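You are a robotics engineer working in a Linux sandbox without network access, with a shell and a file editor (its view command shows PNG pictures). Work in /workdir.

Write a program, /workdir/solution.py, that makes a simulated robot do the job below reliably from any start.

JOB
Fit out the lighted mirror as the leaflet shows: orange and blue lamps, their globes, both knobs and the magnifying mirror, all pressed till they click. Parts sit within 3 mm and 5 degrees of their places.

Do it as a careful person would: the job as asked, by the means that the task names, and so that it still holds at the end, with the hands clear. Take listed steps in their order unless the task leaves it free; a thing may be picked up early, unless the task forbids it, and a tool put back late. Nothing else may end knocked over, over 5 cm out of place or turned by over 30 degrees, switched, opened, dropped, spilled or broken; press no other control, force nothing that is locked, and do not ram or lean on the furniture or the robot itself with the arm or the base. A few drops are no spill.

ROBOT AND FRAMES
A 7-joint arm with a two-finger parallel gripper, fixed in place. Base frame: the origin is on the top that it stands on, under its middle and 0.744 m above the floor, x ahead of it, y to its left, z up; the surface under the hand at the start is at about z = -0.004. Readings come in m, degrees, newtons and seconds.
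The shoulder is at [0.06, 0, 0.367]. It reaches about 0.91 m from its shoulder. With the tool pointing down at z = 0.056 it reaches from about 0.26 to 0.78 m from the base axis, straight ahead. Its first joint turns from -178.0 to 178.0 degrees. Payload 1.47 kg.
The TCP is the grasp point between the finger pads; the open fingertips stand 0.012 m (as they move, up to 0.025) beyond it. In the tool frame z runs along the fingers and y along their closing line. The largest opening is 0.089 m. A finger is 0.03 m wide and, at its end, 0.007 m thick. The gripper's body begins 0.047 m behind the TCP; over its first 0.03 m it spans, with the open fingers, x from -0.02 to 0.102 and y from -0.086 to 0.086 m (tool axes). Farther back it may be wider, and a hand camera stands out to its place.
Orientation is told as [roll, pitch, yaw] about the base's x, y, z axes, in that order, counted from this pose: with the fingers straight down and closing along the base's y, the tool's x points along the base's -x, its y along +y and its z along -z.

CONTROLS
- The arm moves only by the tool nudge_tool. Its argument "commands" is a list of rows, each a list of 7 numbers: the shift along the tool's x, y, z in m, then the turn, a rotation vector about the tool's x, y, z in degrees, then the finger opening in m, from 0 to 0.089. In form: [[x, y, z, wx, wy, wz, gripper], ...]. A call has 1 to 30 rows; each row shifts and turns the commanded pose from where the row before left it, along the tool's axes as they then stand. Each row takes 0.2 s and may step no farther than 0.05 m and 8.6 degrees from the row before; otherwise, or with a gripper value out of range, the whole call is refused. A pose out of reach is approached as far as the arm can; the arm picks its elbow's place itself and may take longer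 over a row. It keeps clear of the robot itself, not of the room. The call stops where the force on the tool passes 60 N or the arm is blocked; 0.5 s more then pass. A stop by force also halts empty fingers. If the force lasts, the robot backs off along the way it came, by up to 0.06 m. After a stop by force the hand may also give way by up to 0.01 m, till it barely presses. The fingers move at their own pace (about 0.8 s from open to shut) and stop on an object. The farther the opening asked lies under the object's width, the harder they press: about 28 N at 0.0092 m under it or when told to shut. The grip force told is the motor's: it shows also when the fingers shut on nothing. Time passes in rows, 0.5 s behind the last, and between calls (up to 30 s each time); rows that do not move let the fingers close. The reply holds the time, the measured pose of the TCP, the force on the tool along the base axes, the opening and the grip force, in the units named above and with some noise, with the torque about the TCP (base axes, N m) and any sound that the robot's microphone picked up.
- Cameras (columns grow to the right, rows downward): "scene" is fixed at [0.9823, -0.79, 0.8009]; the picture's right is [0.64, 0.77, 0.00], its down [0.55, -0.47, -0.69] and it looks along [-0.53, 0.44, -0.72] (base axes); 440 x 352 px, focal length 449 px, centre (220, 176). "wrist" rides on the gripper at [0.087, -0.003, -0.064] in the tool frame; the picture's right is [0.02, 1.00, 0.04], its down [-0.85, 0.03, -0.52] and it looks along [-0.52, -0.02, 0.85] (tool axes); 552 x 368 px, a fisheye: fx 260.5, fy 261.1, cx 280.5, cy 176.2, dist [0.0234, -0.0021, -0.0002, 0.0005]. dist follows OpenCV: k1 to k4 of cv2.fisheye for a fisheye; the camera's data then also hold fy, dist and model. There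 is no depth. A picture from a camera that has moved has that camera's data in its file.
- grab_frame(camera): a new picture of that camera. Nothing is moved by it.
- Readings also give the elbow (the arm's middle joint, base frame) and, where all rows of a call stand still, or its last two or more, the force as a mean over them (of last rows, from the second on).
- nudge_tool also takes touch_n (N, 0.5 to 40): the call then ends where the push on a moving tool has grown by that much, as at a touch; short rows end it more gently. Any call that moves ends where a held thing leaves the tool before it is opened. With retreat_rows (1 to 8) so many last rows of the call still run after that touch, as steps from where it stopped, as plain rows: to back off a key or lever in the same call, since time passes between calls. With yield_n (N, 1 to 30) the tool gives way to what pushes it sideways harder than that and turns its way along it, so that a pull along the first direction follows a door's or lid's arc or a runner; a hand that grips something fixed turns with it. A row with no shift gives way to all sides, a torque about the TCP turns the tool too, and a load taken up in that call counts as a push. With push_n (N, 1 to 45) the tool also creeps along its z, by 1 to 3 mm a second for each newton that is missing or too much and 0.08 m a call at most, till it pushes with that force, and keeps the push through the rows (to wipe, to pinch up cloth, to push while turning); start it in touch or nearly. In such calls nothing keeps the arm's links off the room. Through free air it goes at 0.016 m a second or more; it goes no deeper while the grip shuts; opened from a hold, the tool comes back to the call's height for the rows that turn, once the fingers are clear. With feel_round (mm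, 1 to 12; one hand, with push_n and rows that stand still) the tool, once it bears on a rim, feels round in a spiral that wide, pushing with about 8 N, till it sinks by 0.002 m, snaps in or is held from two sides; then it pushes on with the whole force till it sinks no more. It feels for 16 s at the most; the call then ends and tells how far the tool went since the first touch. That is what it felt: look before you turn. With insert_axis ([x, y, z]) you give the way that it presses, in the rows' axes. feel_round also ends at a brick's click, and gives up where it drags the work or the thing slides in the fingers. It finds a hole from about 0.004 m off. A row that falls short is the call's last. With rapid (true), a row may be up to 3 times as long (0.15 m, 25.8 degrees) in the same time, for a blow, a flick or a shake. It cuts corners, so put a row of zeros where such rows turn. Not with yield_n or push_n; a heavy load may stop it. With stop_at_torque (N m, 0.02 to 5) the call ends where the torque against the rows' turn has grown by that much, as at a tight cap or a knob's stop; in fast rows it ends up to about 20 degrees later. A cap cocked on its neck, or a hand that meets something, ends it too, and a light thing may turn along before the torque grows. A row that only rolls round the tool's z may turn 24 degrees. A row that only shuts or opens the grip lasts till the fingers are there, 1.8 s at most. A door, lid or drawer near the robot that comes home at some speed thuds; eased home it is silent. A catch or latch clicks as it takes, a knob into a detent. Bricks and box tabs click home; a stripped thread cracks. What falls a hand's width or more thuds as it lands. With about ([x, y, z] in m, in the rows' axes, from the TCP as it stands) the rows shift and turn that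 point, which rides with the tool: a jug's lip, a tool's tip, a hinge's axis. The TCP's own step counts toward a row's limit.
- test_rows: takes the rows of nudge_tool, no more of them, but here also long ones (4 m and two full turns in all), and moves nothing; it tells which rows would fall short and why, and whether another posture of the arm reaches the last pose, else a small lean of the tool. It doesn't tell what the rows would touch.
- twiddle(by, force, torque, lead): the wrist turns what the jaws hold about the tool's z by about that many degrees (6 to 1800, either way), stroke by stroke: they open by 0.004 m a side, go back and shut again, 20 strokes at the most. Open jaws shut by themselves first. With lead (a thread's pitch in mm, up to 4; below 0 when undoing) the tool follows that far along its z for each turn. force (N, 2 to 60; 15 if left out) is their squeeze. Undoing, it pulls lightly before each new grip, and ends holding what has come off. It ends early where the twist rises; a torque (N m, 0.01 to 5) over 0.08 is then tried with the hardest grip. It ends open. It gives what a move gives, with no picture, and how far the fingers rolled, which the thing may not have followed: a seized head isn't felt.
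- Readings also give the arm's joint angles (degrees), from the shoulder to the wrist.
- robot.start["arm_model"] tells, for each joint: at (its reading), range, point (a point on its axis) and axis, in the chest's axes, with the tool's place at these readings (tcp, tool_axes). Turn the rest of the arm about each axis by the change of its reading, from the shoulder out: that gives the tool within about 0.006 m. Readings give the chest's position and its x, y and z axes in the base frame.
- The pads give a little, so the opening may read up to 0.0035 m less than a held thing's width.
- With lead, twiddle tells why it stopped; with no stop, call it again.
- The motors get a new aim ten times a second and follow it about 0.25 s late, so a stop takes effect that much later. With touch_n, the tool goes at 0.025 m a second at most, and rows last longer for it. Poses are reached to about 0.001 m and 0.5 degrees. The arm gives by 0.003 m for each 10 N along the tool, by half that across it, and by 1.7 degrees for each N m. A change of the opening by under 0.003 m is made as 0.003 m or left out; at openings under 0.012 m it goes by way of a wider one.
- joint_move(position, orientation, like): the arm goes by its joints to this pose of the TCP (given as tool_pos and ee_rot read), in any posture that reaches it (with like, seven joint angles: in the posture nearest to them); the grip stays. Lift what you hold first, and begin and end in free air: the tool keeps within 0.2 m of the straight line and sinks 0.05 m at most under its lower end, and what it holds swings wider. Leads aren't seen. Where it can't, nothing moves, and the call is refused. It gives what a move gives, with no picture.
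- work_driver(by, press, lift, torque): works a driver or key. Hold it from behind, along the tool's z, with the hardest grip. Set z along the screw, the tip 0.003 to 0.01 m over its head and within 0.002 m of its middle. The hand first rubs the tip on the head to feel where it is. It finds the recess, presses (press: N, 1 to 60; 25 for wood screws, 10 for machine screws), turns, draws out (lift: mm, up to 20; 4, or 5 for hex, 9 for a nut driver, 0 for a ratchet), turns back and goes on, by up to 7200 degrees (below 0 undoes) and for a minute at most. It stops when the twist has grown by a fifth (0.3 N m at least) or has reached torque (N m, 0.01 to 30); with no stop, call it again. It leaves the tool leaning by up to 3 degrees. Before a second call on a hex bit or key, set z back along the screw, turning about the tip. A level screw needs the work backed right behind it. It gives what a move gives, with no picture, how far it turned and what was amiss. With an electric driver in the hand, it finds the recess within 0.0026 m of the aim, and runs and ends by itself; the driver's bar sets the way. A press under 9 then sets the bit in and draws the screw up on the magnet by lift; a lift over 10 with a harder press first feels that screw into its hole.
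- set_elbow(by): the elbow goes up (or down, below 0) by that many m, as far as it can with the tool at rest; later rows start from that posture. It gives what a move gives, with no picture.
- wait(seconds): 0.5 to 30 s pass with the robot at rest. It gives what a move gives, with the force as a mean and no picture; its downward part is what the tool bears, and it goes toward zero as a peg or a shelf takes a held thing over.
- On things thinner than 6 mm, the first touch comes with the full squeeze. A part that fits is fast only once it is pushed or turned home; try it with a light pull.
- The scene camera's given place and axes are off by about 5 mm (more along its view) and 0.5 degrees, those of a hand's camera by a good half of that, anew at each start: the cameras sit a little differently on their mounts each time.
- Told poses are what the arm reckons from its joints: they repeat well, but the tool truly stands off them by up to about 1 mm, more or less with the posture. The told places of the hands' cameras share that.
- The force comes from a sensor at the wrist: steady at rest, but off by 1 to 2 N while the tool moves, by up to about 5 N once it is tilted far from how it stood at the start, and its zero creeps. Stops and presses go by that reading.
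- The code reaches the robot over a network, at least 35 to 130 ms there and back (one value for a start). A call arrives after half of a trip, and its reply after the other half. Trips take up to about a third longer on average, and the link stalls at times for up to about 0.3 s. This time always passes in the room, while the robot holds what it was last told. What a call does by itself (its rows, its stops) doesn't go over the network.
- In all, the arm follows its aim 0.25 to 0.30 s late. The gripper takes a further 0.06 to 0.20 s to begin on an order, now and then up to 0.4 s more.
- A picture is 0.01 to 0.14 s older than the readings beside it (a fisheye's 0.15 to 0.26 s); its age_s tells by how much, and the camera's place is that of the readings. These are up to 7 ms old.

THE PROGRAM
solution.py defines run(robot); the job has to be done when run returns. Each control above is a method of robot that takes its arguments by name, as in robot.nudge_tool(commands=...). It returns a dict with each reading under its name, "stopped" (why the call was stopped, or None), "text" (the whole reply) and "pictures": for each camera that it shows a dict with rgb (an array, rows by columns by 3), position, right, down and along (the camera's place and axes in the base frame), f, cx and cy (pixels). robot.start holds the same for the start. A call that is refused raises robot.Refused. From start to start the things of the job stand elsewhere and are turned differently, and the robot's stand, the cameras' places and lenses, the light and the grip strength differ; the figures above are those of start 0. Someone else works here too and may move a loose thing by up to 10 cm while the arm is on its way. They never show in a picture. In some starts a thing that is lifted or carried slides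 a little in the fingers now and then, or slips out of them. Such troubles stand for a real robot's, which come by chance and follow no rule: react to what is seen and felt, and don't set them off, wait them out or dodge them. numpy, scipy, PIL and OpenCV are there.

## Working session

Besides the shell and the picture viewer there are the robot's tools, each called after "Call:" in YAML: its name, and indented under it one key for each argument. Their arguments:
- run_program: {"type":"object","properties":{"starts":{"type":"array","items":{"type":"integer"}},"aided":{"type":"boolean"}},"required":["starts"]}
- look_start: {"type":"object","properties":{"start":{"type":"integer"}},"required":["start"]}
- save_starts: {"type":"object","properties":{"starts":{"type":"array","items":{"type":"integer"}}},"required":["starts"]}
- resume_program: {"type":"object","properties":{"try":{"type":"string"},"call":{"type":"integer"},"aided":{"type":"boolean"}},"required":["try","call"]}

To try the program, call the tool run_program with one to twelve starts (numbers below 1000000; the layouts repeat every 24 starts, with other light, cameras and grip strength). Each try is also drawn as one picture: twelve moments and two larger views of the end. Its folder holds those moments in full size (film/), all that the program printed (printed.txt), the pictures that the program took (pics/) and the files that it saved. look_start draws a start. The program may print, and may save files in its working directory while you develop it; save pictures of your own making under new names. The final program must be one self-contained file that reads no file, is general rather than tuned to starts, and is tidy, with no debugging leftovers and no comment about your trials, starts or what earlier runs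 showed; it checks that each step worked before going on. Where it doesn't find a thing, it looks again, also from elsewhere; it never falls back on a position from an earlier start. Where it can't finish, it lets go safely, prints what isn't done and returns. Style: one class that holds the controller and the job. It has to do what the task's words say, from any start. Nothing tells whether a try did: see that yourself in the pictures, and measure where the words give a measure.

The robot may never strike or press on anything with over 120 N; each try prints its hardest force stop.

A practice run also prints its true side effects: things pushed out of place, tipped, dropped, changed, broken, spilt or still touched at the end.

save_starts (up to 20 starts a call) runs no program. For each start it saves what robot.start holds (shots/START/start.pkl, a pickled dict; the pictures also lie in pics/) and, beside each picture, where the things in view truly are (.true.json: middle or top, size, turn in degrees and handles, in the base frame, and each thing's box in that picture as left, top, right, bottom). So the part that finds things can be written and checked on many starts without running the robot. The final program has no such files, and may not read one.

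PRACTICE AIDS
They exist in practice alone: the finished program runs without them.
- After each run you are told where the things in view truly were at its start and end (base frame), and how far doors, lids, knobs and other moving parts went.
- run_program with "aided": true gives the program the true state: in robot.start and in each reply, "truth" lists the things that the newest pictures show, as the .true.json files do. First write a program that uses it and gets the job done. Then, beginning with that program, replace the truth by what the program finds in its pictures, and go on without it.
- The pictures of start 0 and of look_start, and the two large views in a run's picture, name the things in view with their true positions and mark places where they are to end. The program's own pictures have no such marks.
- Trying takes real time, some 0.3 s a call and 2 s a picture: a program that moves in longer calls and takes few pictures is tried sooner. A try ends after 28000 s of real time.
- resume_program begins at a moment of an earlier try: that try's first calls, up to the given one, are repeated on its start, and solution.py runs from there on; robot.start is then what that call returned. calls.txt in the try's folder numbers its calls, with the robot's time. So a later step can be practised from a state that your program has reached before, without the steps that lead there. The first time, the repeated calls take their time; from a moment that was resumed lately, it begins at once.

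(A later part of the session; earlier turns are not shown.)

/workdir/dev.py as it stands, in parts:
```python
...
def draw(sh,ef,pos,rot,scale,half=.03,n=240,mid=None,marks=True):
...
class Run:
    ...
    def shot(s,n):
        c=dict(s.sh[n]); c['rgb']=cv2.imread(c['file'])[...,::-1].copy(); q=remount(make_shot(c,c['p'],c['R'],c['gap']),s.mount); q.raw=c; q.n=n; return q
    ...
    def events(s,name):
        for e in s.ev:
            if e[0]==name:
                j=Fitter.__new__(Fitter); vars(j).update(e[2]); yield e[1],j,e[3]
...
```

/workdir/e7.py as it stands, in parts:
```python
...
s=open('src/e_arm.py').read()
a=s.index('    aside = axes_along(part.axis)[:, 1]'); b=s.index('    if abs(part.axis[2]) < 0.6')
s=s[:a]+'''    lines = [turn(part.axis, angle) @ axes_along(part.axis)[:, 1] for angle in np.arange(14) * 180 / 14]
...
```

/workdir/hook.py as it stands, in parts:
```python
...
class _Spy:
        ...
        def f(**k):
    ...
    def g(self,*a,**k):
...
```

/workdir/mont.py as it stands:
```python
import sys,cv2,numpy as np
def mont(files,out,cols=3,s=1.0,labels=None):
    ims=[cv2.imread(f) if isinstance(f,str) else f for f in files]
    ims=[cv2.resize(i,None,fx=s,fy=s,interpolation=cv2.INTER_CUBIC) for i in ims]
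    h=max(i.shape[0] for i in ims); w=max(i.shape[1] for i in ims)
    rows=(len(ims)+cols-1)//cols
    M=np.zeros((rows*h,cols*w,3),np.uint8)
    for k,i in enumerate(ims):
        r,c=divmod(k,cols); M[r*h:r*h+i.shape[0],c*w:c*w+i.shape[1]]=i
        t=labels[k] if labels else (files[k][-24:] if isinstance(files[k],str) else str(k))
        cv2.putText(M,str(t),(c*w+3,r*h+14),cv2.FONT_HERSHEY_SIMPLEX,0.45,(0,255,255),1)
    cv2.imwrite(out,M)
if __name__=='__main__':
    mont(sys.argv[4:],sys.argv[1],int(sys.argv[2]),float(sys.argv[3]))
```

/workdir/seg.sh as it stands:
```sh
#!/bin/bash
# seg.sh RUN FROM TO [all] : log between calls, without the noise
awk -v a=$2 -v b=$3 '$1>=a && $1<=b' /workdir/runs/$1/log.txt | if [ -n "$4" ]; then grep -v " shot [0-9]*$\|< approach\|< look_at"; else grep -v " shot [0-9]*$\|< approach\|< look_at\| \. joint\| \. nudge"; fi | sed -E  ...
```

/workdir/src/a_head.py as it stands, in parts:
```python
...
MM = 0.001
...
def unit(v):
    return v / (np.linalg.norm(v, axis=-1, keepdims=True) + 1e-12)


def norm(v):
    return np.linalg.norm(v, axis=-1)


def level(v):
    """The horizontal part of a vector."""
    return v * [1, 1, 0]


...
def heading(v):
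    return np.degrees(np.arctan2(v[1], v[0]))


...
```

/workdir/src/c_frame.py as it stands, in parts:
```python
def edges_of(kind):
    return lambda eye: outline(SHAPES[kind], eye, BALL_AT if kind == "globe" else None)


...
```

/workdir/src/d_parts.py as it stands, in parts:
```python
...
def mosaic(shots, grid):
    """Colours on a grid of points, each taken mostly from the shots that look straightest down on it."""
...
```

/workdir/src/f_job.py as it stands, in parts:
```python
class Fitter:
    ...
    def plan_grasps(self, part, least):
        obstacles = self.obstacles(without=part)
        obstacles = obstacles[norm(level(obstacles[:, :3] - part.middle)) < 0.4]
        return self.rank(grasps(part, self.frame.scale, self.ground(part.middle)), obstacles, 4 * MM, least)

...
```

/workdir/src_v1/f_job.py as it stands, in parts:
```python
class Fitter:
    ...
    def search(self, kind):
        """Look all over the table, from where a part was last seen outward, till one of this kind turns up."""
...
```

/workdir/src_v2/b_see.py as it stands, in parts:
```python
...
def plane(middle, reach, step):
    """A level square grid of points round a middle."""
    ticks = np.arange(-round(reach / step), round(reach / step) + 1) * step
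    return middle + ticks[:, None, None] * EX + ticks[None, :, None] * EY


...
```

Call:
run_program:
  starts: [5,8,10,14]
  aided: true

```text
start 5: the program ran to its end; ended at 8984 s after 4377 calls; force stops 0; side effects: none; picture: runs/031_start5/film.png
truly, at the start (base frame, m): mirror frame middle [0.493, -0.375, 0.021], turned 87.0 degrees; warm lamp middle [0.412, -0.053, 0.01], turned -50.0 degrees; lamp globe middle [0.573, -0.66, 0.024], turned -169.0 degrees; cool lamp middle [0.399, -0.177, 0.01], turned -127.0 degrees; lamp globe middle [0.353, -0.654, 0.024], turned 18.0 degrees; warm lamp middle [0.464, -0.08, 0.01], turned 86.0 degrees; lamp globe middle [0.479, -0.712, 0.024], turned 80.0 degrees; cool lamp middle [0.547, -0.012, 0.002], turned -1.0 degrees; lamp globe middle [0.49, -0.659, 0.024], turned 24.0 degrees; cool lamp middle [0.596, -0.078, 0.01], turned 64.0 degrees; lamp globe middle [0.353, -0.547, 0.024], turned -54.0 degrees; warm lamp middle [0.358, -0.182, 0.01], turned 141.0 degrees; lamp globe middle [0.192, -0.707, 0.016], turned 15.0 degrees; cool lamp middle [0.57, -0.211, 0.01], turned -68.0 degrees; lamp globe middle [0.227, -0.618, 0.016], turned -178.0 degrees; warm lamp middle [0.618, 0.007, 0.002], turned 48.0 degrees
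truly, at the end (base frame, m): mirror frame middle [0.493, -0.376, 0.021], turned 87.0 degrees; lamp globe middle [0.532, -0.488, 0.052], turned -101.0 degrees; cool lamp middle [0.4, -0.334, 0.047], turned -15.0 degrees; lamp globe middle [0.462, -0.484, 0.052], turned 21.0 degrees; warm lamp middle [0.404, -0.261, 0.047], turned 24.0 degrees; lamp globe middle [0.392, -0.481, 0.052], turned 145.0 degrees; cool lamp middle [0.462, -0.484, 0.047], turned 85.0 degrees; lamp globe middle [0.396, -0.408, 0.052], turned -33.0 degrees; cool lamp middle [0.396, -0.408, 0.047], turned 1.0 degrees; lamp globe middle [0.4, -0.334, 0.052], turned -52.0 degrees; warm lamp middle [0.543, -0.268, 0.047], turned 16.0 degrees; cool lamp middle [0.474, -0.265, 0.047], turned 1.0 degrees; lamp globe middle [0.474, -0.265, 0.052], turned -153.0 degrees; warm lamp middle [0.532, -0.488, 0.047], turned 114.0 degrees; lamp globe middle [0.543, -0.268, 0.052], turned -129.0 degrees; dimmer knob middle [0.527, 0.04, 0.003], turned -108.0 degrees
drop 4 blue lamp 431
Trouble with the blue lamp: the part has left the fingers.
drop 6 blue lamp 618
Trouble with the blue lamp: the part has left the fingers.
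drop 8 globe 773
Trouble with the globe: the part has left the fingers.
drop 13 globe 1217
Trouble with the globe: the part has left the fingers.
Trouble with the globe: no clear pose is in reach.
Trouble with the globe: no globe is to be found.
Trouble with the globe: no globe is to be found.
Trouble with the globe: no globe is to be found.
Trouble with the globe: no globe is to be found.
Trouble with the globe: no globe is to be found.
Trouble with the globe: no globe is to be found.
Trouble with the globe: no globe is to be found.
Trouble with the globe: no globe is to be found.
Trouble with the globe: no globe is to be found.
Trouble with the globe: no globe is to be found.
Trouble with the globe: no globe is to be found.
Trouble with the globe: no globe is to be found.
Stopped: the globe couldn't be fitted. Not fitted: globe, red knob, black knob, magnifier.
calls 4377 secs 11723

start 8: the program ran to its end; ended at 2732 s after 1755 calls; force stops 0; side effects: none; picture: runs/031_start8/film.png
truly, at the start (base frame, m): mirror frame middle [0.406, -0.394, 0.025], turned 90.0 degrees; warm lamp middle [0.312, -0.084, 0.013], turned 30.0 degrees; lamp globe middle [0.338, -0.726, 0.028], turned 45.0 degrees; cool lamp middle [0.329, -0.216, 0.013], turned 111.0 degrees; lamp globe middle [0.509, -0.615, 0.028], turned 14.0 degrees; warm lamp middle [0.571, -0.142, 0.013], turned 108.0 degrees; lamp globe middle [0.487, -0.684, 0.028], turned 162.0 degrees; cool lamp middle [0.526, 0.009, 0.005], turned 151.0 degrees; lamp globe middle [0.392, -0.604, 0.028], turned -51.0 degrees; cool lamp middle [0.374, -0.012, 0.005], turned 106.0 degrees; lamp globe middle [0.104, -0.632, 0.02], turned -78.0 degrees; warm lamp middle [0.399, -0.173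, 0.013], turned 18.0 degrees; lamp globe middle [0.326, -0.65, 0.028], turned -21.0 degrees; cool lamp middle [0.506, -0.038, 0.005], turned 79.0 degrees; lamp globe middle [0.255, -0.729, 0.028], turned -156.0 degrees; warm lamp middle [0.276, -0.211, 0.013], turned 131.0 degrees
truly, at the end (base frame, m): mirror frame middle [0.407, -0.395, 0.025], turned 90.0 degrees; lamp globe middle [0.451, -0.505, 0.056], turned 80.0 degrees; cool lamp middle [0.383, -0.285, 0.05], turned -145.0 degrees; lamp globe middle [0.381, -0.504, 0.056], turned 8.0 degrees; warm lamp middle [0.311, -0.504, 0.05], turned 26.0 degrees; lamp globe middle [0.311, -0.504, 0.056], turned 133.0 degrees; cool lamp middle [0.312, -0.357, 0.05], turned -11.0 degrees; lamp globe middle [0.312, -0.431, 0.056], turned 35.0 degrees; cool lamp middle [0.381, -0.504, 0.05], turned 80.0 degrees; lamp globe middle [0.312, -0.357, 0.056], turned -52.0 degrees; warm lamp middle [0.451, -0.505, 0.05], turned 57.0 degrees; lamp globe middle [0.313, -0.285, 0.056], turned -3.0 degrees; cool lamp middle [0.312, -0.431, 0.05], turned -11.0 degrees; lamp globe middle [0.383, -0.285, 0.056], turned 155.0 degrees; warm lamp middle [0.313, -0.285, 0.05], turned -132.0 degrees; lamp globe middle [0.452, -0.286, 0.056], turned -53.0 degrees
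drop 3 orange lamp 398
Trouble with the orange lamp: the part has left the fingers.
drop 4 blue lamp 492
Trouble with the blue lamp: the part has left the fingers.
drop 8 globe 829
Trouble with the globe: the part has left the fingers.
Trouble with the globe: there is no room for the fingers.
drop 14 globe 1263
Trouble with the globe: the part has left the fingers.
Trouble with the globe: there is no room for the fingers.
Trouble with the globe: there is no room for the fingers.
Trouble with the globe: there is no room for the fingers.
drop 17 black knob 1570
Trouble with the black knob: the part has left the fingers.
drop 18 magnifier 1656
Trouble with the magnifier: the part has left the fingers.
All parts are fitted.
calls 1755 secs 3792

start 10: the program ran to its end; ended at 3422 s after 2005 calls; force stops 0; side effects: none; picture: runs/031_start10/film.png
truly, at the start (base frame, m): mirror frame middle [0.459, -0.312, 0.025], turned 95.0 degrees; warm lamp middle [0.52, -0.052, 0.014], turned -25.0 degrees; lamp globe middle [0.573, -0.605, 0.027], turned 161.0 degrees; cool lamp middle [0.52, -0.083, 0.014], turned 99.0 degrees; lamp globe middle [0.574, -0.556, 0.027], turned 142.0 degrees; warm lamp middle [0.494, 0.067, 0.006], turned 47.0 degrees; lamp globe middle [0.494, -0.578, 0.027], turned -122.0 degrees; cool lamp middle [0.327, 0.075, 0.006], turned -162.0 degrees; lamp globe middle [0.489, -0.509, 0.027], turned -94.0 degrees; cool lamp middle [0.423, 0.059, 0.006], turned 113.0 degrees; lamp globe middle [0.301, -0.494, 0.027], turned -47.0 degrees; warm lamp middle [0.554, 0.099, 0.006], turned 120.0 degrees; lamp globe middle [0.302, -0.354, 0.027], turned -150.0 degrees; cool lamp middle [0.326, -0.081, 0.014], turned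 -68.0 degrees; lamp globe middle [0.277, -0.598, 0.02], turned 24.0 degrees; warm lamp middle [0.378, 0.034, 0.006], turned -67.0 degrees
truly, at the end (base frame, m): mirror frame middle [0.459, -0.313, 0.025], turned 95.0 degrees; warm lamp middle [0.493, -0.207, 0.048], turned -108.0 degrees; lamp globe middle [0.51, -0.413, 0.054], turned 129.0 degrees; lamp globe middle [0.444, -0.418, 0.054], turned 13.0 degrees; warm lamp middle [0.362, -0.217, 0.048], turned -12.0 degrees; lamp globe middle [0.379, -0.423, 0.054], turned -128.0 degrees; cool lamp middle [0.428, -0.212, 0.048], turned 41.0 degrees; lamp globe middle [0.373, -0.355, 0.054], turned -103.0 degrees; cool lamp middle [0.368, -0.286, 0.048], turned 108.0 degrees; lamp globe middle [0.368, -0.286, 0.054], turned -33.0 degrees; warm lamp middle [0.51, -0.413, 0.048], turned 48.0 degrees; lamp globe middle [0.362, -0.217, 0.054], turned -138.0 degrees; cool lamp middle [0.444, -0.418, 0.048], turned 63.0 degrees; lamp globe middle [0.428, -0.212, 0.054], turned -48.0 degrees; warm lamp middle [0.379, -0.423, 0.048], turned -110.0 degrees; lamp globe middle [0.493, -0.207, 0.054], turned 4.0 degrees
drop 3 orange lamp 350
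Trouble with the orange lamp: the part has left the fingers.
Trouble with the orange lamp: no orange lamp is to be found.
drop 4 blue lamp 726
Trouble with the blue lamp: the part has left the fingers.
drop 8 globe 1130
Trouble with the globe: the part has left the fingers.
Trouble with the globe: no clear pose is in reach.
drop 12 globe 1546
Trouble with the globe: the part has left the fingers.
drop 16 red knob 1766
Trouble with the red knob: the part has left the fingers.
drop 17 black knob 1881
Trouble with the black knob: the part has left the fingers.
All parts are fitted.
calls 2004 secs 4486

start 14: the program ran to its end; ended at 3133 s after 1936 calls; force stops 0; side effects: none; picture: runs/031_start14/film.png
truly, at the start (base frame, m): mirror frame middle [0.507, -0.373, 0.022], turned 93.0 degrees; warm lamp middle [0.566, 0.05, 0.002], turned 5.0 degrees; lamp globe middle [0.639, -0.611, 0.024], turned -92.0 degrees; cool lamp middle [0.615, 0.028, 0.002], turned 87.0 degrees; lamp globe middle [0.415, -0.549, 0.024], turned 115.0 degrees; warm lamp middle [0.404, -0.071, 0.01], turned -12.0 degrees; lamp globe middle [0.534, -0.654, 0.024], turned 74.0 degrees; cool lamp middle [0.484, 0.064, 0.002], turned 139.0 degrees; lamp globe middle [0.535, -0.587, 0.024], turned -60.0 degrees; cool lamp middle [0.418, 0.041, 0.002], turned -165.0 degrees; lamp globe middle [0.466, -0.636, 0.024], turned 11.0 degrees; warm lamp middle [0.561, -0.197, 0.01], turned 160.0 degrees; lamp globe middle [0.352, -0.335, 0.024], turned -60.0 degrees; cool lamp middle [0.482, -0.042, 0.01], turned -97.0 degrees; lamp globe middle [0.345, -0.446, 0.024], turned 65.0 degrees; warm lamp middle [0.51, -0.119, 0.01], turned -120.0 degrees
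truly, at the end (base frame, m): mirror frame middle [0.505, -0.373, 0.022], turned 93.0 degrees; warm lamp middle [0.407, -0.271, 0.046], turned -131.0 degrees; lamp globe middle [0.555, -0.478, 0.052], turned 47.0 degrees; cool lamp middle [0.475, -0.267, 0.046], turned 79.0 degrees; lamp globe middle [0.487, -0.482, 0.052], turned -26.0 degrees; warm lamp middle [0.555, -0.478, 0.046], turned 88.0 degrees; lamp globe middle [0.419, -0.486, 0.052], turned 57.0 degrees; cool lamp middle [0.487, -0.482, 0.046], turned 64.0 degrees; lamp globe middle [0.415, -0.415, 0.052], turned -62.0 degrees; cool lamp middle [0.411, -0.342, 0.046], turned 57.0 degrees; lamp globe middle [0.411, -0.342, 0.052], turned 8.0 degrees; warm lamp middle [0.543, -0.264, 0.046], turned -38.0 degrees; lamp globe middle [0.407, -0.271, 0.052], turned -48.0 degrees; cool lamp middle [0.415, -0.415, 0.046], turned 79.0 degrees; lamp globe middle [0.475, -0.267, 0.052], turned 77.0 degrees; warm lamp middle [0.419, -0.486, 0.046], turned 8.0 degrees
drop 1 orange lamp 326
Trouble with the orange lamp: the part has left the fingers.
drop 6 blue lamp 720
Trouble with the blue lamp: the part has left the fingers.
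drop 9 globe 925
Trouble with the globe: the part has left the fingers.
Trouble with the globe: there is no room for the fingers.
Trouble with the globe: no clear pose is in reach.
Trouble with the globe: there is no room for the fingers.
drop 13 globe 1386
Trouble with the globe: the part has left the fingers.
Trouble with the globe: there is no room for the fingers.
Trouble with the globe: there is no room for the fingers.
Trouble with the globe: there is no room for the fingers.
Trouble with the globe: there is no room for the fingers.
Trouble with the globe: there is no room for the fingers.
Trouble with the globe: there is no room for the fingers.
Trouble with the globe: there is no room for the fingers.
Trouble with the globe: there is no room for the fingers.
drop 16 red knob 1705
Trouble with the red knob: the part has left the fingers.
drop 18 magnifier 1878
Trouble with the magnifier: the part has left the fingers.
All parts are fitted.
calls 1936 secs 4086
```

```bash
cd /workdir; cat > t40.py <<'EOF'
"""t40.py PATTERN RUN.. : last close shot before each matching trouble"""
from dev import *
import re
ims=[]
for n in sys.argv[2:]:
    r=Run(n); L=open(r.dir+'/log.txt').read().split('\n'); seen=[]
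    for i,l in enumerate(L):
        if re.search(sys.argv[1],l):
            m=next(m for m in L[i::-1] if '< locate' in m); c=np.array(re.search(r'@\[([^\]]*)\]',m)[1].split(),float)*MM
            if any(norm(c-q)<.01 for q in seen): continue
            seen.append(c); S=[r.shot(int(k)) for k in re.findall(r'shot(\d+)',m)]; s=max(S,key=lambda s:unit(s.pos-c)[2])
            print(len(ims),n,l.split()[0],' '.join(m.split()[4:-3]),'r%.2f'%norm(c))
            im=draw(s,edges_of('globe'),c,np.eye(3),1,.09,240,c,False); cv2.putText(im,str(len(ims)),(2,12),0,.45,(0,255,255)); ims.append(im)
ims+=[ims[0]*0]*(-len(ims)%5)
cv2.imwrite('v/a.png',np.vstack([np.hstack(ims[i:i+5]) for i in range(0,len(ims),5)]))
EOF
python3 t40.py "! pick there is no room" 031_start8 031_start14 029_start7 028_start18; grep -n "! approach\|! locate" runs/031_start{5,8,10,14}/log.txt | sed -E 's/ +/ /g' | cut -c1-100 | head -20; ./seg.sh 031_start5 1210 1290 | grep -v "approach\|look_at" | head -30
```

```text
0 031_start8 1109 [globe@[ 104.1 -632. 19.9] ax[ 0 0 100] s0.82 l0.00, r0.64
1 031_start14 944 [globe@[ 534.9 -654. 25.4] ax[ 0 0 100] s0.78 l0.00, r0.85
2 031_start14 1323 [globe@[ 286.3 -656.5 17.2] ax[ 0 0 100] s0.81 l0.00, r0.72
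3 031_start14 1472 [globe@[ 316.5 -571.4 14.5] ax[29 96 -2] s0.75 l0.00, r0.65
4 029_start7 959 [globe@[ 375.2 -658.4 20. ] ax[ 0 0 100] s0.85 l0.00, r0.76
5 028_start18 939 [globe@[ 354.2 -648.9 8.3] ax[ 21 -98 0] s0.79 l0.00, r0.74
runs/031_start5/log.txt:666: 433 937 ! approach the part has left the fingers
runs/031_start5/log.txt:993: 620 1326 ! approach the part has left the fingers
runs/031_start5/log.txt:1266: 775 1742 ! approach the part has left the fingers
runs/031_start5/log.txt:2046:1219 2700 ! approach the part has left the fingers
runs/031_start5/log.txt:2328:1390 3119 ! approach no clear pose is in reach
runs/031_start5/log.txt:2743:1685 3878 ! locate no globe is to be found
runs/031_start5/log.txt:3070:1936 4647 ! locate no globe is to be found
runs/031_start5/log.txt:3400:2188 5356 ! locate no globe is to be found
runs/031_start5/log.txt:3726:2438 6088 ! locate no globe is to be found
runs/031_start5/log.txt:4031:2670 6696 ! locate no globe is to be found
runs/031_start5/log.txt:4367:2928 7455 ! locate no globe is to be found
runs/031_start5/log.txt:4674:3161 8089 ! locate no globe is to be found
runs/031_start5/log.txt:5002:3411 8839 ! locate no globe is to be found
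runs/031_start5/log.txt:5335:3667 9604 ! locate no globe is to be found
runs/031_start5/log.txt:5659:3916 10385 ! locate no globe is to be found
runs/031_start5/log.txt:5960:4145 11048 ! locate no globe is to be found
runs/031_start5/log.txt:6262:4375 11711 ! locate no globe is to be found
runs/031_start8/log.txt:603: 400 843 ! approach the part has left the fingers
runs/031_start8/log.txt:768: 494 1042 ! approach the part has left the fingers
runs/031_start8/log.txt:1320: 831 1870 ! approach the part has left the fingers
1211 fit fit_part [0.2 0.4 0. ] 0.0deg s0.77
1211 fit fit_part [0.1 0.1 0. ] 0.0deg s0.81
1211 > take [ 195.1 -702.9 40.4] arr globe@[-11.9 0. 21.6] ax[ 67 0 -74] s0.00 l0.00
1216 < take True
1216 < pick True
1216 > fasten [[globe, [106, 91.5], 2], [globe, [106, 24.2], 2], [globe, [-35.5, 91.5], 2]]
1216 > find_catch [[globe, [106, 91.5], 2], [globe, [106, 24.2], 2], [globe, [-35.5, 91.5], 2]]
1216 > set_in [globe, [106, 91.5], 2]
1216 > hover_over [globe, [106, 91.5], 2]
1217 INJECT drop [ 194.6 -702.2 156.9]
1219 ! hover_over the part has left the fingers
1219 ! set_in the part has left the fingers
1219 ! find_catch the part has left the fingers
1219 ! fasten the part has left the fingers
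1219 > recover [globe, [106, 91.5], 2]
1220 > check_frame
1225 fit fit_frame [-0.6 0.1 0. ] 0.1deg s0.94
1225 > pick [globe, [106, 91.5], 2]
1225 > locate globe
1236 > scan [shot1230, shot1233, shot1236] [ 226.5 -617.7 16.4] 0.11
1236 globe@[ 227.5 -617.7 16.4] ax[ 0 0 100] s0.79 l0.00
1236 < locate [globe@[ 227.5 -617.7 16.4] ax[ 0 0 100] s0.79 l0.00, [shot1230, shot1233, shot1236]]
1241 fit fit_part [-0.3 -0.5 0.1] 0.0deg s0.64
1241 fit fit_part [-0.2 -0.2 0. ] 0.0deg s0.77
1241 > take [ 231.2 -619.7 34.6] arr globe@[ 0.5 0. 18.8] ax[-26 0 -97] s0.00 l0.00
1246 < take True
1246 < pick True
1246 > fasten [[globe, [106, 91.5], 2], [globe, [106, 24.2], 2], [globe, [-35.5, 91.5], 2]]
1246 > find_catch [[globe, [106, 91.5], 2], [globe, [106, 24.2], 2], [globe, [-35.5, 91.5], 2]]
1246 > set_in [globe, [106, 91.5], 2]
```

View /workdir/v/a.png

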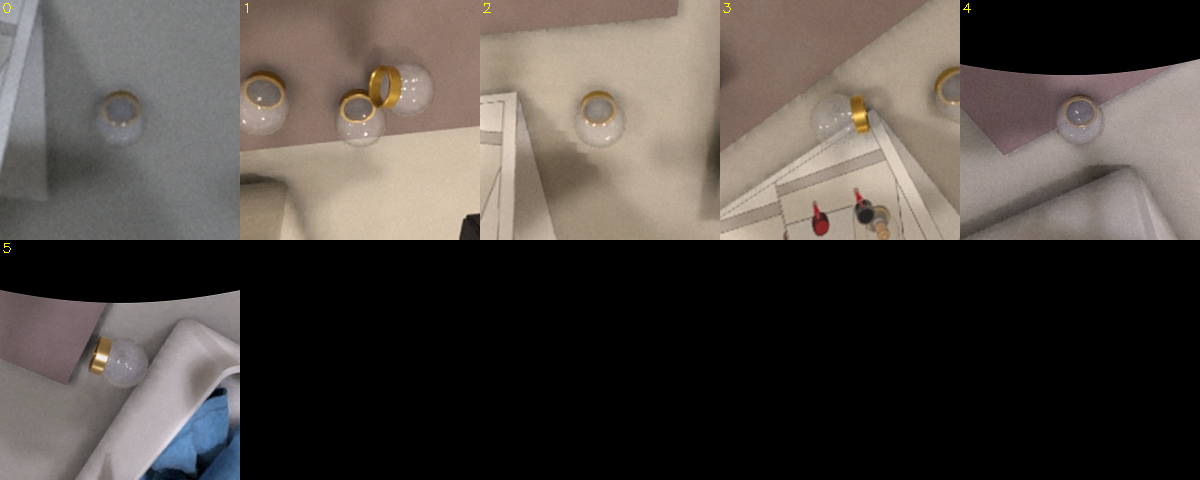

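```bash
cd /workdir && cat > t41.py <<'EOF'
from dev import *
P=lambda p:'yaw%d pitch%d roll%d cost%.1f room%.1f'%(heading(p.rot[:,1])-90,np.degrees(np.arcsin(p.rot[2,0])),np.degrees(np.arcsin(p.rot[2,1])),p.cost,p.room*1e3)
ims=[]
for n,k0,c in (('031_start8',1109,(104,-632)),('031_start14',1323,(286,-656)),('029_start7',959,(375,-658)),('031_start5',1380,(195,-703))):
    r=Run(n); k,j,a=[e for e in r.events('pick') if e[0]>k0][0]; c=np.r_[c,0]*MM
    near=j.cloud[np.argsort(norm(level(j.cloud-c)))[:6]]; print(n,((near-c)*1e3).round().astype(int).tolist())
    for part in [p for p in j.parts if norm(level(p.middle-c))<.01]:
        print('  ',[(p.kind,((p.middle-c)*1e3).round(),round(p.score,2)) for p in j.parts if p is not part and norm(p.middle-c)<.08],[P(p) for p in sorted(j.plan_grasps(part,-.01),key=lambda p:-p.room)[:2]])
    S=[r.shot(k) for k in list(r.sh)[::2] if k<215]; g=plane(c,.27,.0015); im=(mosaic(S,g)*.85).astype('u1')[...,::-1].copy()
    for p in j.cloud: cv2.circle(im,tuple(((p-g[0,0])[1::-1]/.0015).astype(int).tolist()),1,cv2.applyColorMap(np.uint8([[np.clip(p[2]/.3*255,0,255)]]),cv2.COLORMAP_JET)[0,0].tolist(),-1)
    ims.append(im)
cv2.imwrite('v/a.png',np.hstack(ims))
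EOF
python3 t41.py | sed 's/array\|np.float64//g';  ./seg.sh 031_start5 1330 1420 | grep -v "approach\|look_at" | head -30
```

```text
031_start8 [[0, 41, 129], [5, 43, 129], [-21, 52, 25], [2, 56, 132], [-16, 54, 25], [13, 55, 137]]
   [] ['yaw-257 pitch-14 roll0 cost7.5 room-2.2', 'yaw-257 pitch-14 roll0 cost8.5 room-2.2']
031_start14 [[3, 56, 35], [-9, 55, 58], [-22, 53, 77], [3, 59, 35], [14, 58, 18], [-33, 53, 100]]
   [] ['yaw-167 pitch-24 roll0 cost6.7 room-1.3', 'yaw-192 pitch0 roll0 cost6.2 room-2.0']
029_start7 [[-27, 65, 123], [-27, 65, 123], [14, -80, 79], [-18, -81, 80], [-3, -85, 82], [7, -86, 87]]
   [] ['yaw51 pitch54 roll0 cost10.8 room-4.0', 'yaw51 pitch54 roll0 cost12.5 room-4.7']
031_start5 [[-22, 42, 34], [-22, 44, 34], [-14, -50, 81], [8, -51, 81], [11, -52, 81], [-12, -54, 81]]
1336 > scan [shot1330, shot1333, shot1336] [ 492.9 -560.3 21.5] 0.11
1336 globe@[ 493. -557.9 21.9] ax[ 38 -92 -2] s0.94 l0.00
1336 < locate [globe@[ 493. -557.9 21.9] ax[ 38 -92 -2] s0.94 l0.00, [shot1330, shot1333, shot1336]]
1341 fit fit_part [-0.5 -0.2 0. ] 0.0deg s0.70
1341 fit fit_part [-0.1 -0. 0. ] 0.0deg s0.90
1341 > take [ 493.7 -559.8 35. ] arr globe@[-2.1 0. 13.1] ax[100 0 2] s0.00 l0.00
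1346 < take True
1346 < pick False
1346 > lay_down [globe, [106, 91.5], 2]
1353 > check_frame
1357 fit fit_frame [-0.2 -0.3 0. ] 0.0deg s0.94
1357 > pick [globe, [106, 91.5], 2]
1357 > locate globe
1366 > scan [shot1360, shot1363, shot1366] [ 347.5 -574.7 22.1] 0.11
1366 globe@[ 347. -573.5 21.9] ax[83 56 -2] s0.79 l0.00
1366 < locate [globe@[ 347. -573.5 21.9] ax[83 56 -2] s0.79 l0.00, [shot1360, shot1363, shot1366]]
1373 fit fit_part [0.1 0.2 0. ] 0.0deg s0.86
1373 fit fit_part [0.1 0.1 0. ] 0.0deg s0.83
1373 > take [ 356.1 -572. 38.4] arr globe@[-5.2 0. 18.1] ax[-76 0 -66] s0.00 l0.00
1378 < take True
1378 < pick True
1378 > fasten [[globe, [106, 91.5], 2], [globe, [-35.5, 91.5], 2]]
1378 > find_catch [[globe, [106, 91.5], 2], [globe, [-35.5, 91.5], 2]]
1378 > set_in [globe, [106, 91.5], 2]
1378 > hover_over [globe, [106, 91.5], 2]
1385 fit fit_frame [0.9 0.3 0. ] 0.0deg s0.73
1385 < hover_over pose[ 403.8 -243.3 62.3] yaw-90 pitch-49 roll0 gap45 cost1.7 room5.0
1388 < set_in -2.503e-05
1390 > set_in [globe, [-35.5, 91.5], 2]
1390 > hover_over [globe, [-35.5, 91.5], 2]
```

View /workdir/v/a.png

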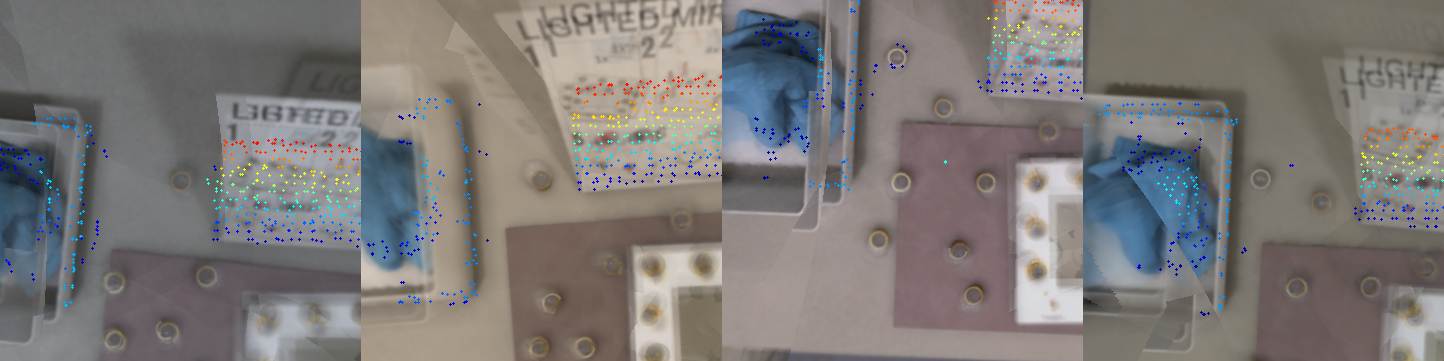

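```bash
cd /workdir && python3 - <<'EOF'
from dev import *
r=Run('031_start5'); F=r.ev[-1][2]['frame']; seen={}
for k,c in r.sh.items():
    if k>1219:
        for t in c['truth'] or []:
            if t['name']=='lamp globe' and t['centre'][2]<.045: seen.setdefault((*np.round(t['centre'],2).tolist(),t['tilt']),[]).append(k)
for q,v in seen.items(): print(q,len(v),v[:3],v[-1])
fs=sorted(glob.glob(r.dir+'/film/*.png')); print([f.split('/')[-1] for f in fs])
ks=sorted((k for k in r.sh if 1420<k<1700),key=lambda k:norm(level(r.sh[k]['position']-np.array([.1,-.7,0]))))
print(ks[:6],r.sh[ks[0]]['position'])
a=cv2.imread(fs[-1]); a=cv2.resize(a,(460,368))
cv2.imwrite('v/a.png',np.hstack([a,cv2.imread(r.sh[ks[0]]['file']),cv2.imread(r.sh[1233]['file'])]))
EOF
```

```text
(0.49, -0.56, 0.02, 92) 27 [1225, 1230, 1233] 1341
(-0.51, -0.54, -0.69, 92) 889 [1225, 1230, 1233] 4375
(0.23, -0.62, 0.02, 0) 5 [1225, 1230, 1233] 1241
(0.35, -0.57, 0.02, 92) 5 [1357, 1360, 1363] 1373
(0.4, -0.1, 0.02, 0) 5 [1401, 1406, 1409] 1417
['00_0s.png', '01_111s.png', '02_299s.png', '03_877s.png', '04_1363s.png', '05_2080s.png', '06_2850s.png', '07_3528s.png', '08_4374s.png', '09_5983s.png', '10_7360s.png', '11_8984s.png']
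[1620, 1617, 1614, 1648, 1654, 1651] [ 0.23 -0.71  0.21]
```

View /workdir/v/a.png

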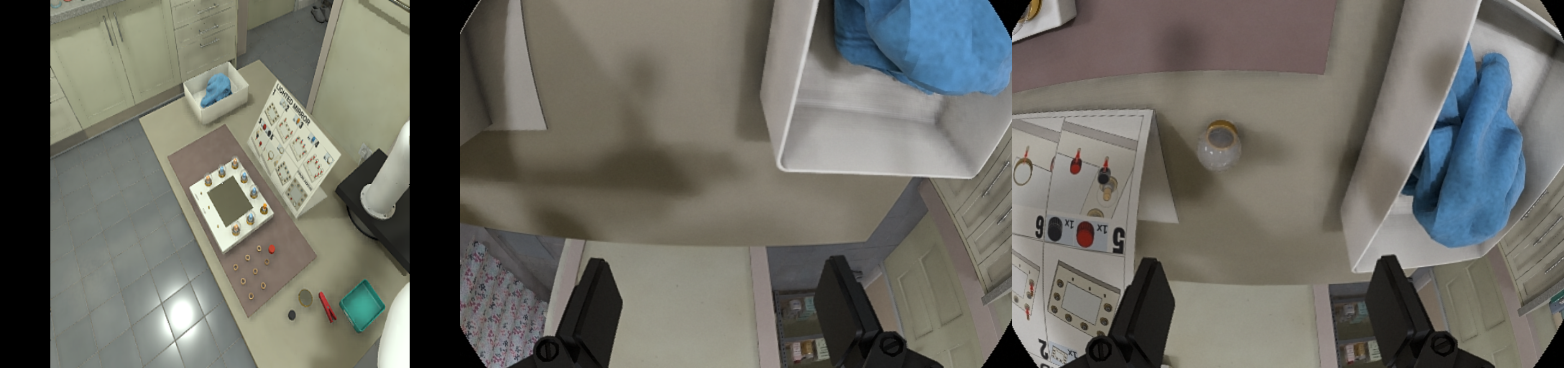

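```bash
cd /workdir && cat > t42.py <<'EOF'
"""t42.py RUN.. : locates that needed more than 3 scans"""
from dev import *
import re
for n in sys.argv[1:]:
    r=Run(n); L=open(r.dir+'/log.txt').read().split('\n'); sc=[]
    for l in L:
        if '> scan' in l and l.split()[-1]!='0.55': sc.append((int(l.split()[0]),np.array(re.findall(r'\[([^\]]*)\]',l)[-1].split(),float)))
        if '< locate' in l:
            c=np.array(re.search(r'@\[([^\]]*)\]',l)[1].split(),float)
            if len(sc)>3: print(n,' '.join(l.split()[4:-4]),len(sc),'near:',*['%d(%d)'%(k,norm(level(p-c))) for k,p in sc if norm(level(p-c))<170])
            sc=[]
EOF
python3 t42.py 031_start{5,8,10,14} 029_start{2,4,6,7}
```

```text
031_start5 [blue lamp@[ 463.1 -209.6 10.3] ax[-51 86 0] s0.79 4 near: 702(163) 711(1)
031_start5 [globe@[ 493. -557.9 21.9] ax[ 38 -92 -2] s0.94 6 near: 1336(2)
031_start8 [blue lamp@[ 384.6 -185.9 13.9] ax[-87 -50 0] s0.78 10 near: 751(29) 760(0)
031_start8 [globe@[ 350.7 -693.9 25.4] ax[74 67 -2] s0.77 7 near: 1458(113) 1467(4)
031_start10 [orange lamp@[537.6 -8.2 19.3] ax[ 43 77 -47] s0.71 28 near: 366(34) 375(59) 384(122) 393(152) 634(34) 643(1)
031_start10 [blue lamp@[310.6 96.2 6. ] ax[-49 87 0] s0.81 16 near: 1058(101) 1068(0)
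031_start10 [red knob@[456.6 -83.1 14.5] ax[ 0 0 100] s0.93 5 near: 1814(0) 1823(0)
031_start10 [black knob@[ 285.7 -126. 14.5] ax[ 0 0 100] s0.92 4 near: 1923(0) 1933(0)
031_start14 [orange lamp@[ 562.3 -193.4 11.3] ax[-91 41 0] s0.78 6 near: 499(0)
031_start14 [red knob@[ 358.6 -210.7 12.2] ax[ 0 0 100] s0.94 5 near: 1752(0) 1762(0)
029_start2 [globe@[ 283.2 -389.3 21.7] ax[ 0 0 100] s0.75 4 near: 1181(95) 1190(95) 1199(0)
029_start6 [magnifier@[320.4 4.8 10.1] ax[ 0 0 100] s0.93 16 near: 1301(163) 1374(44) 1383(0)
```

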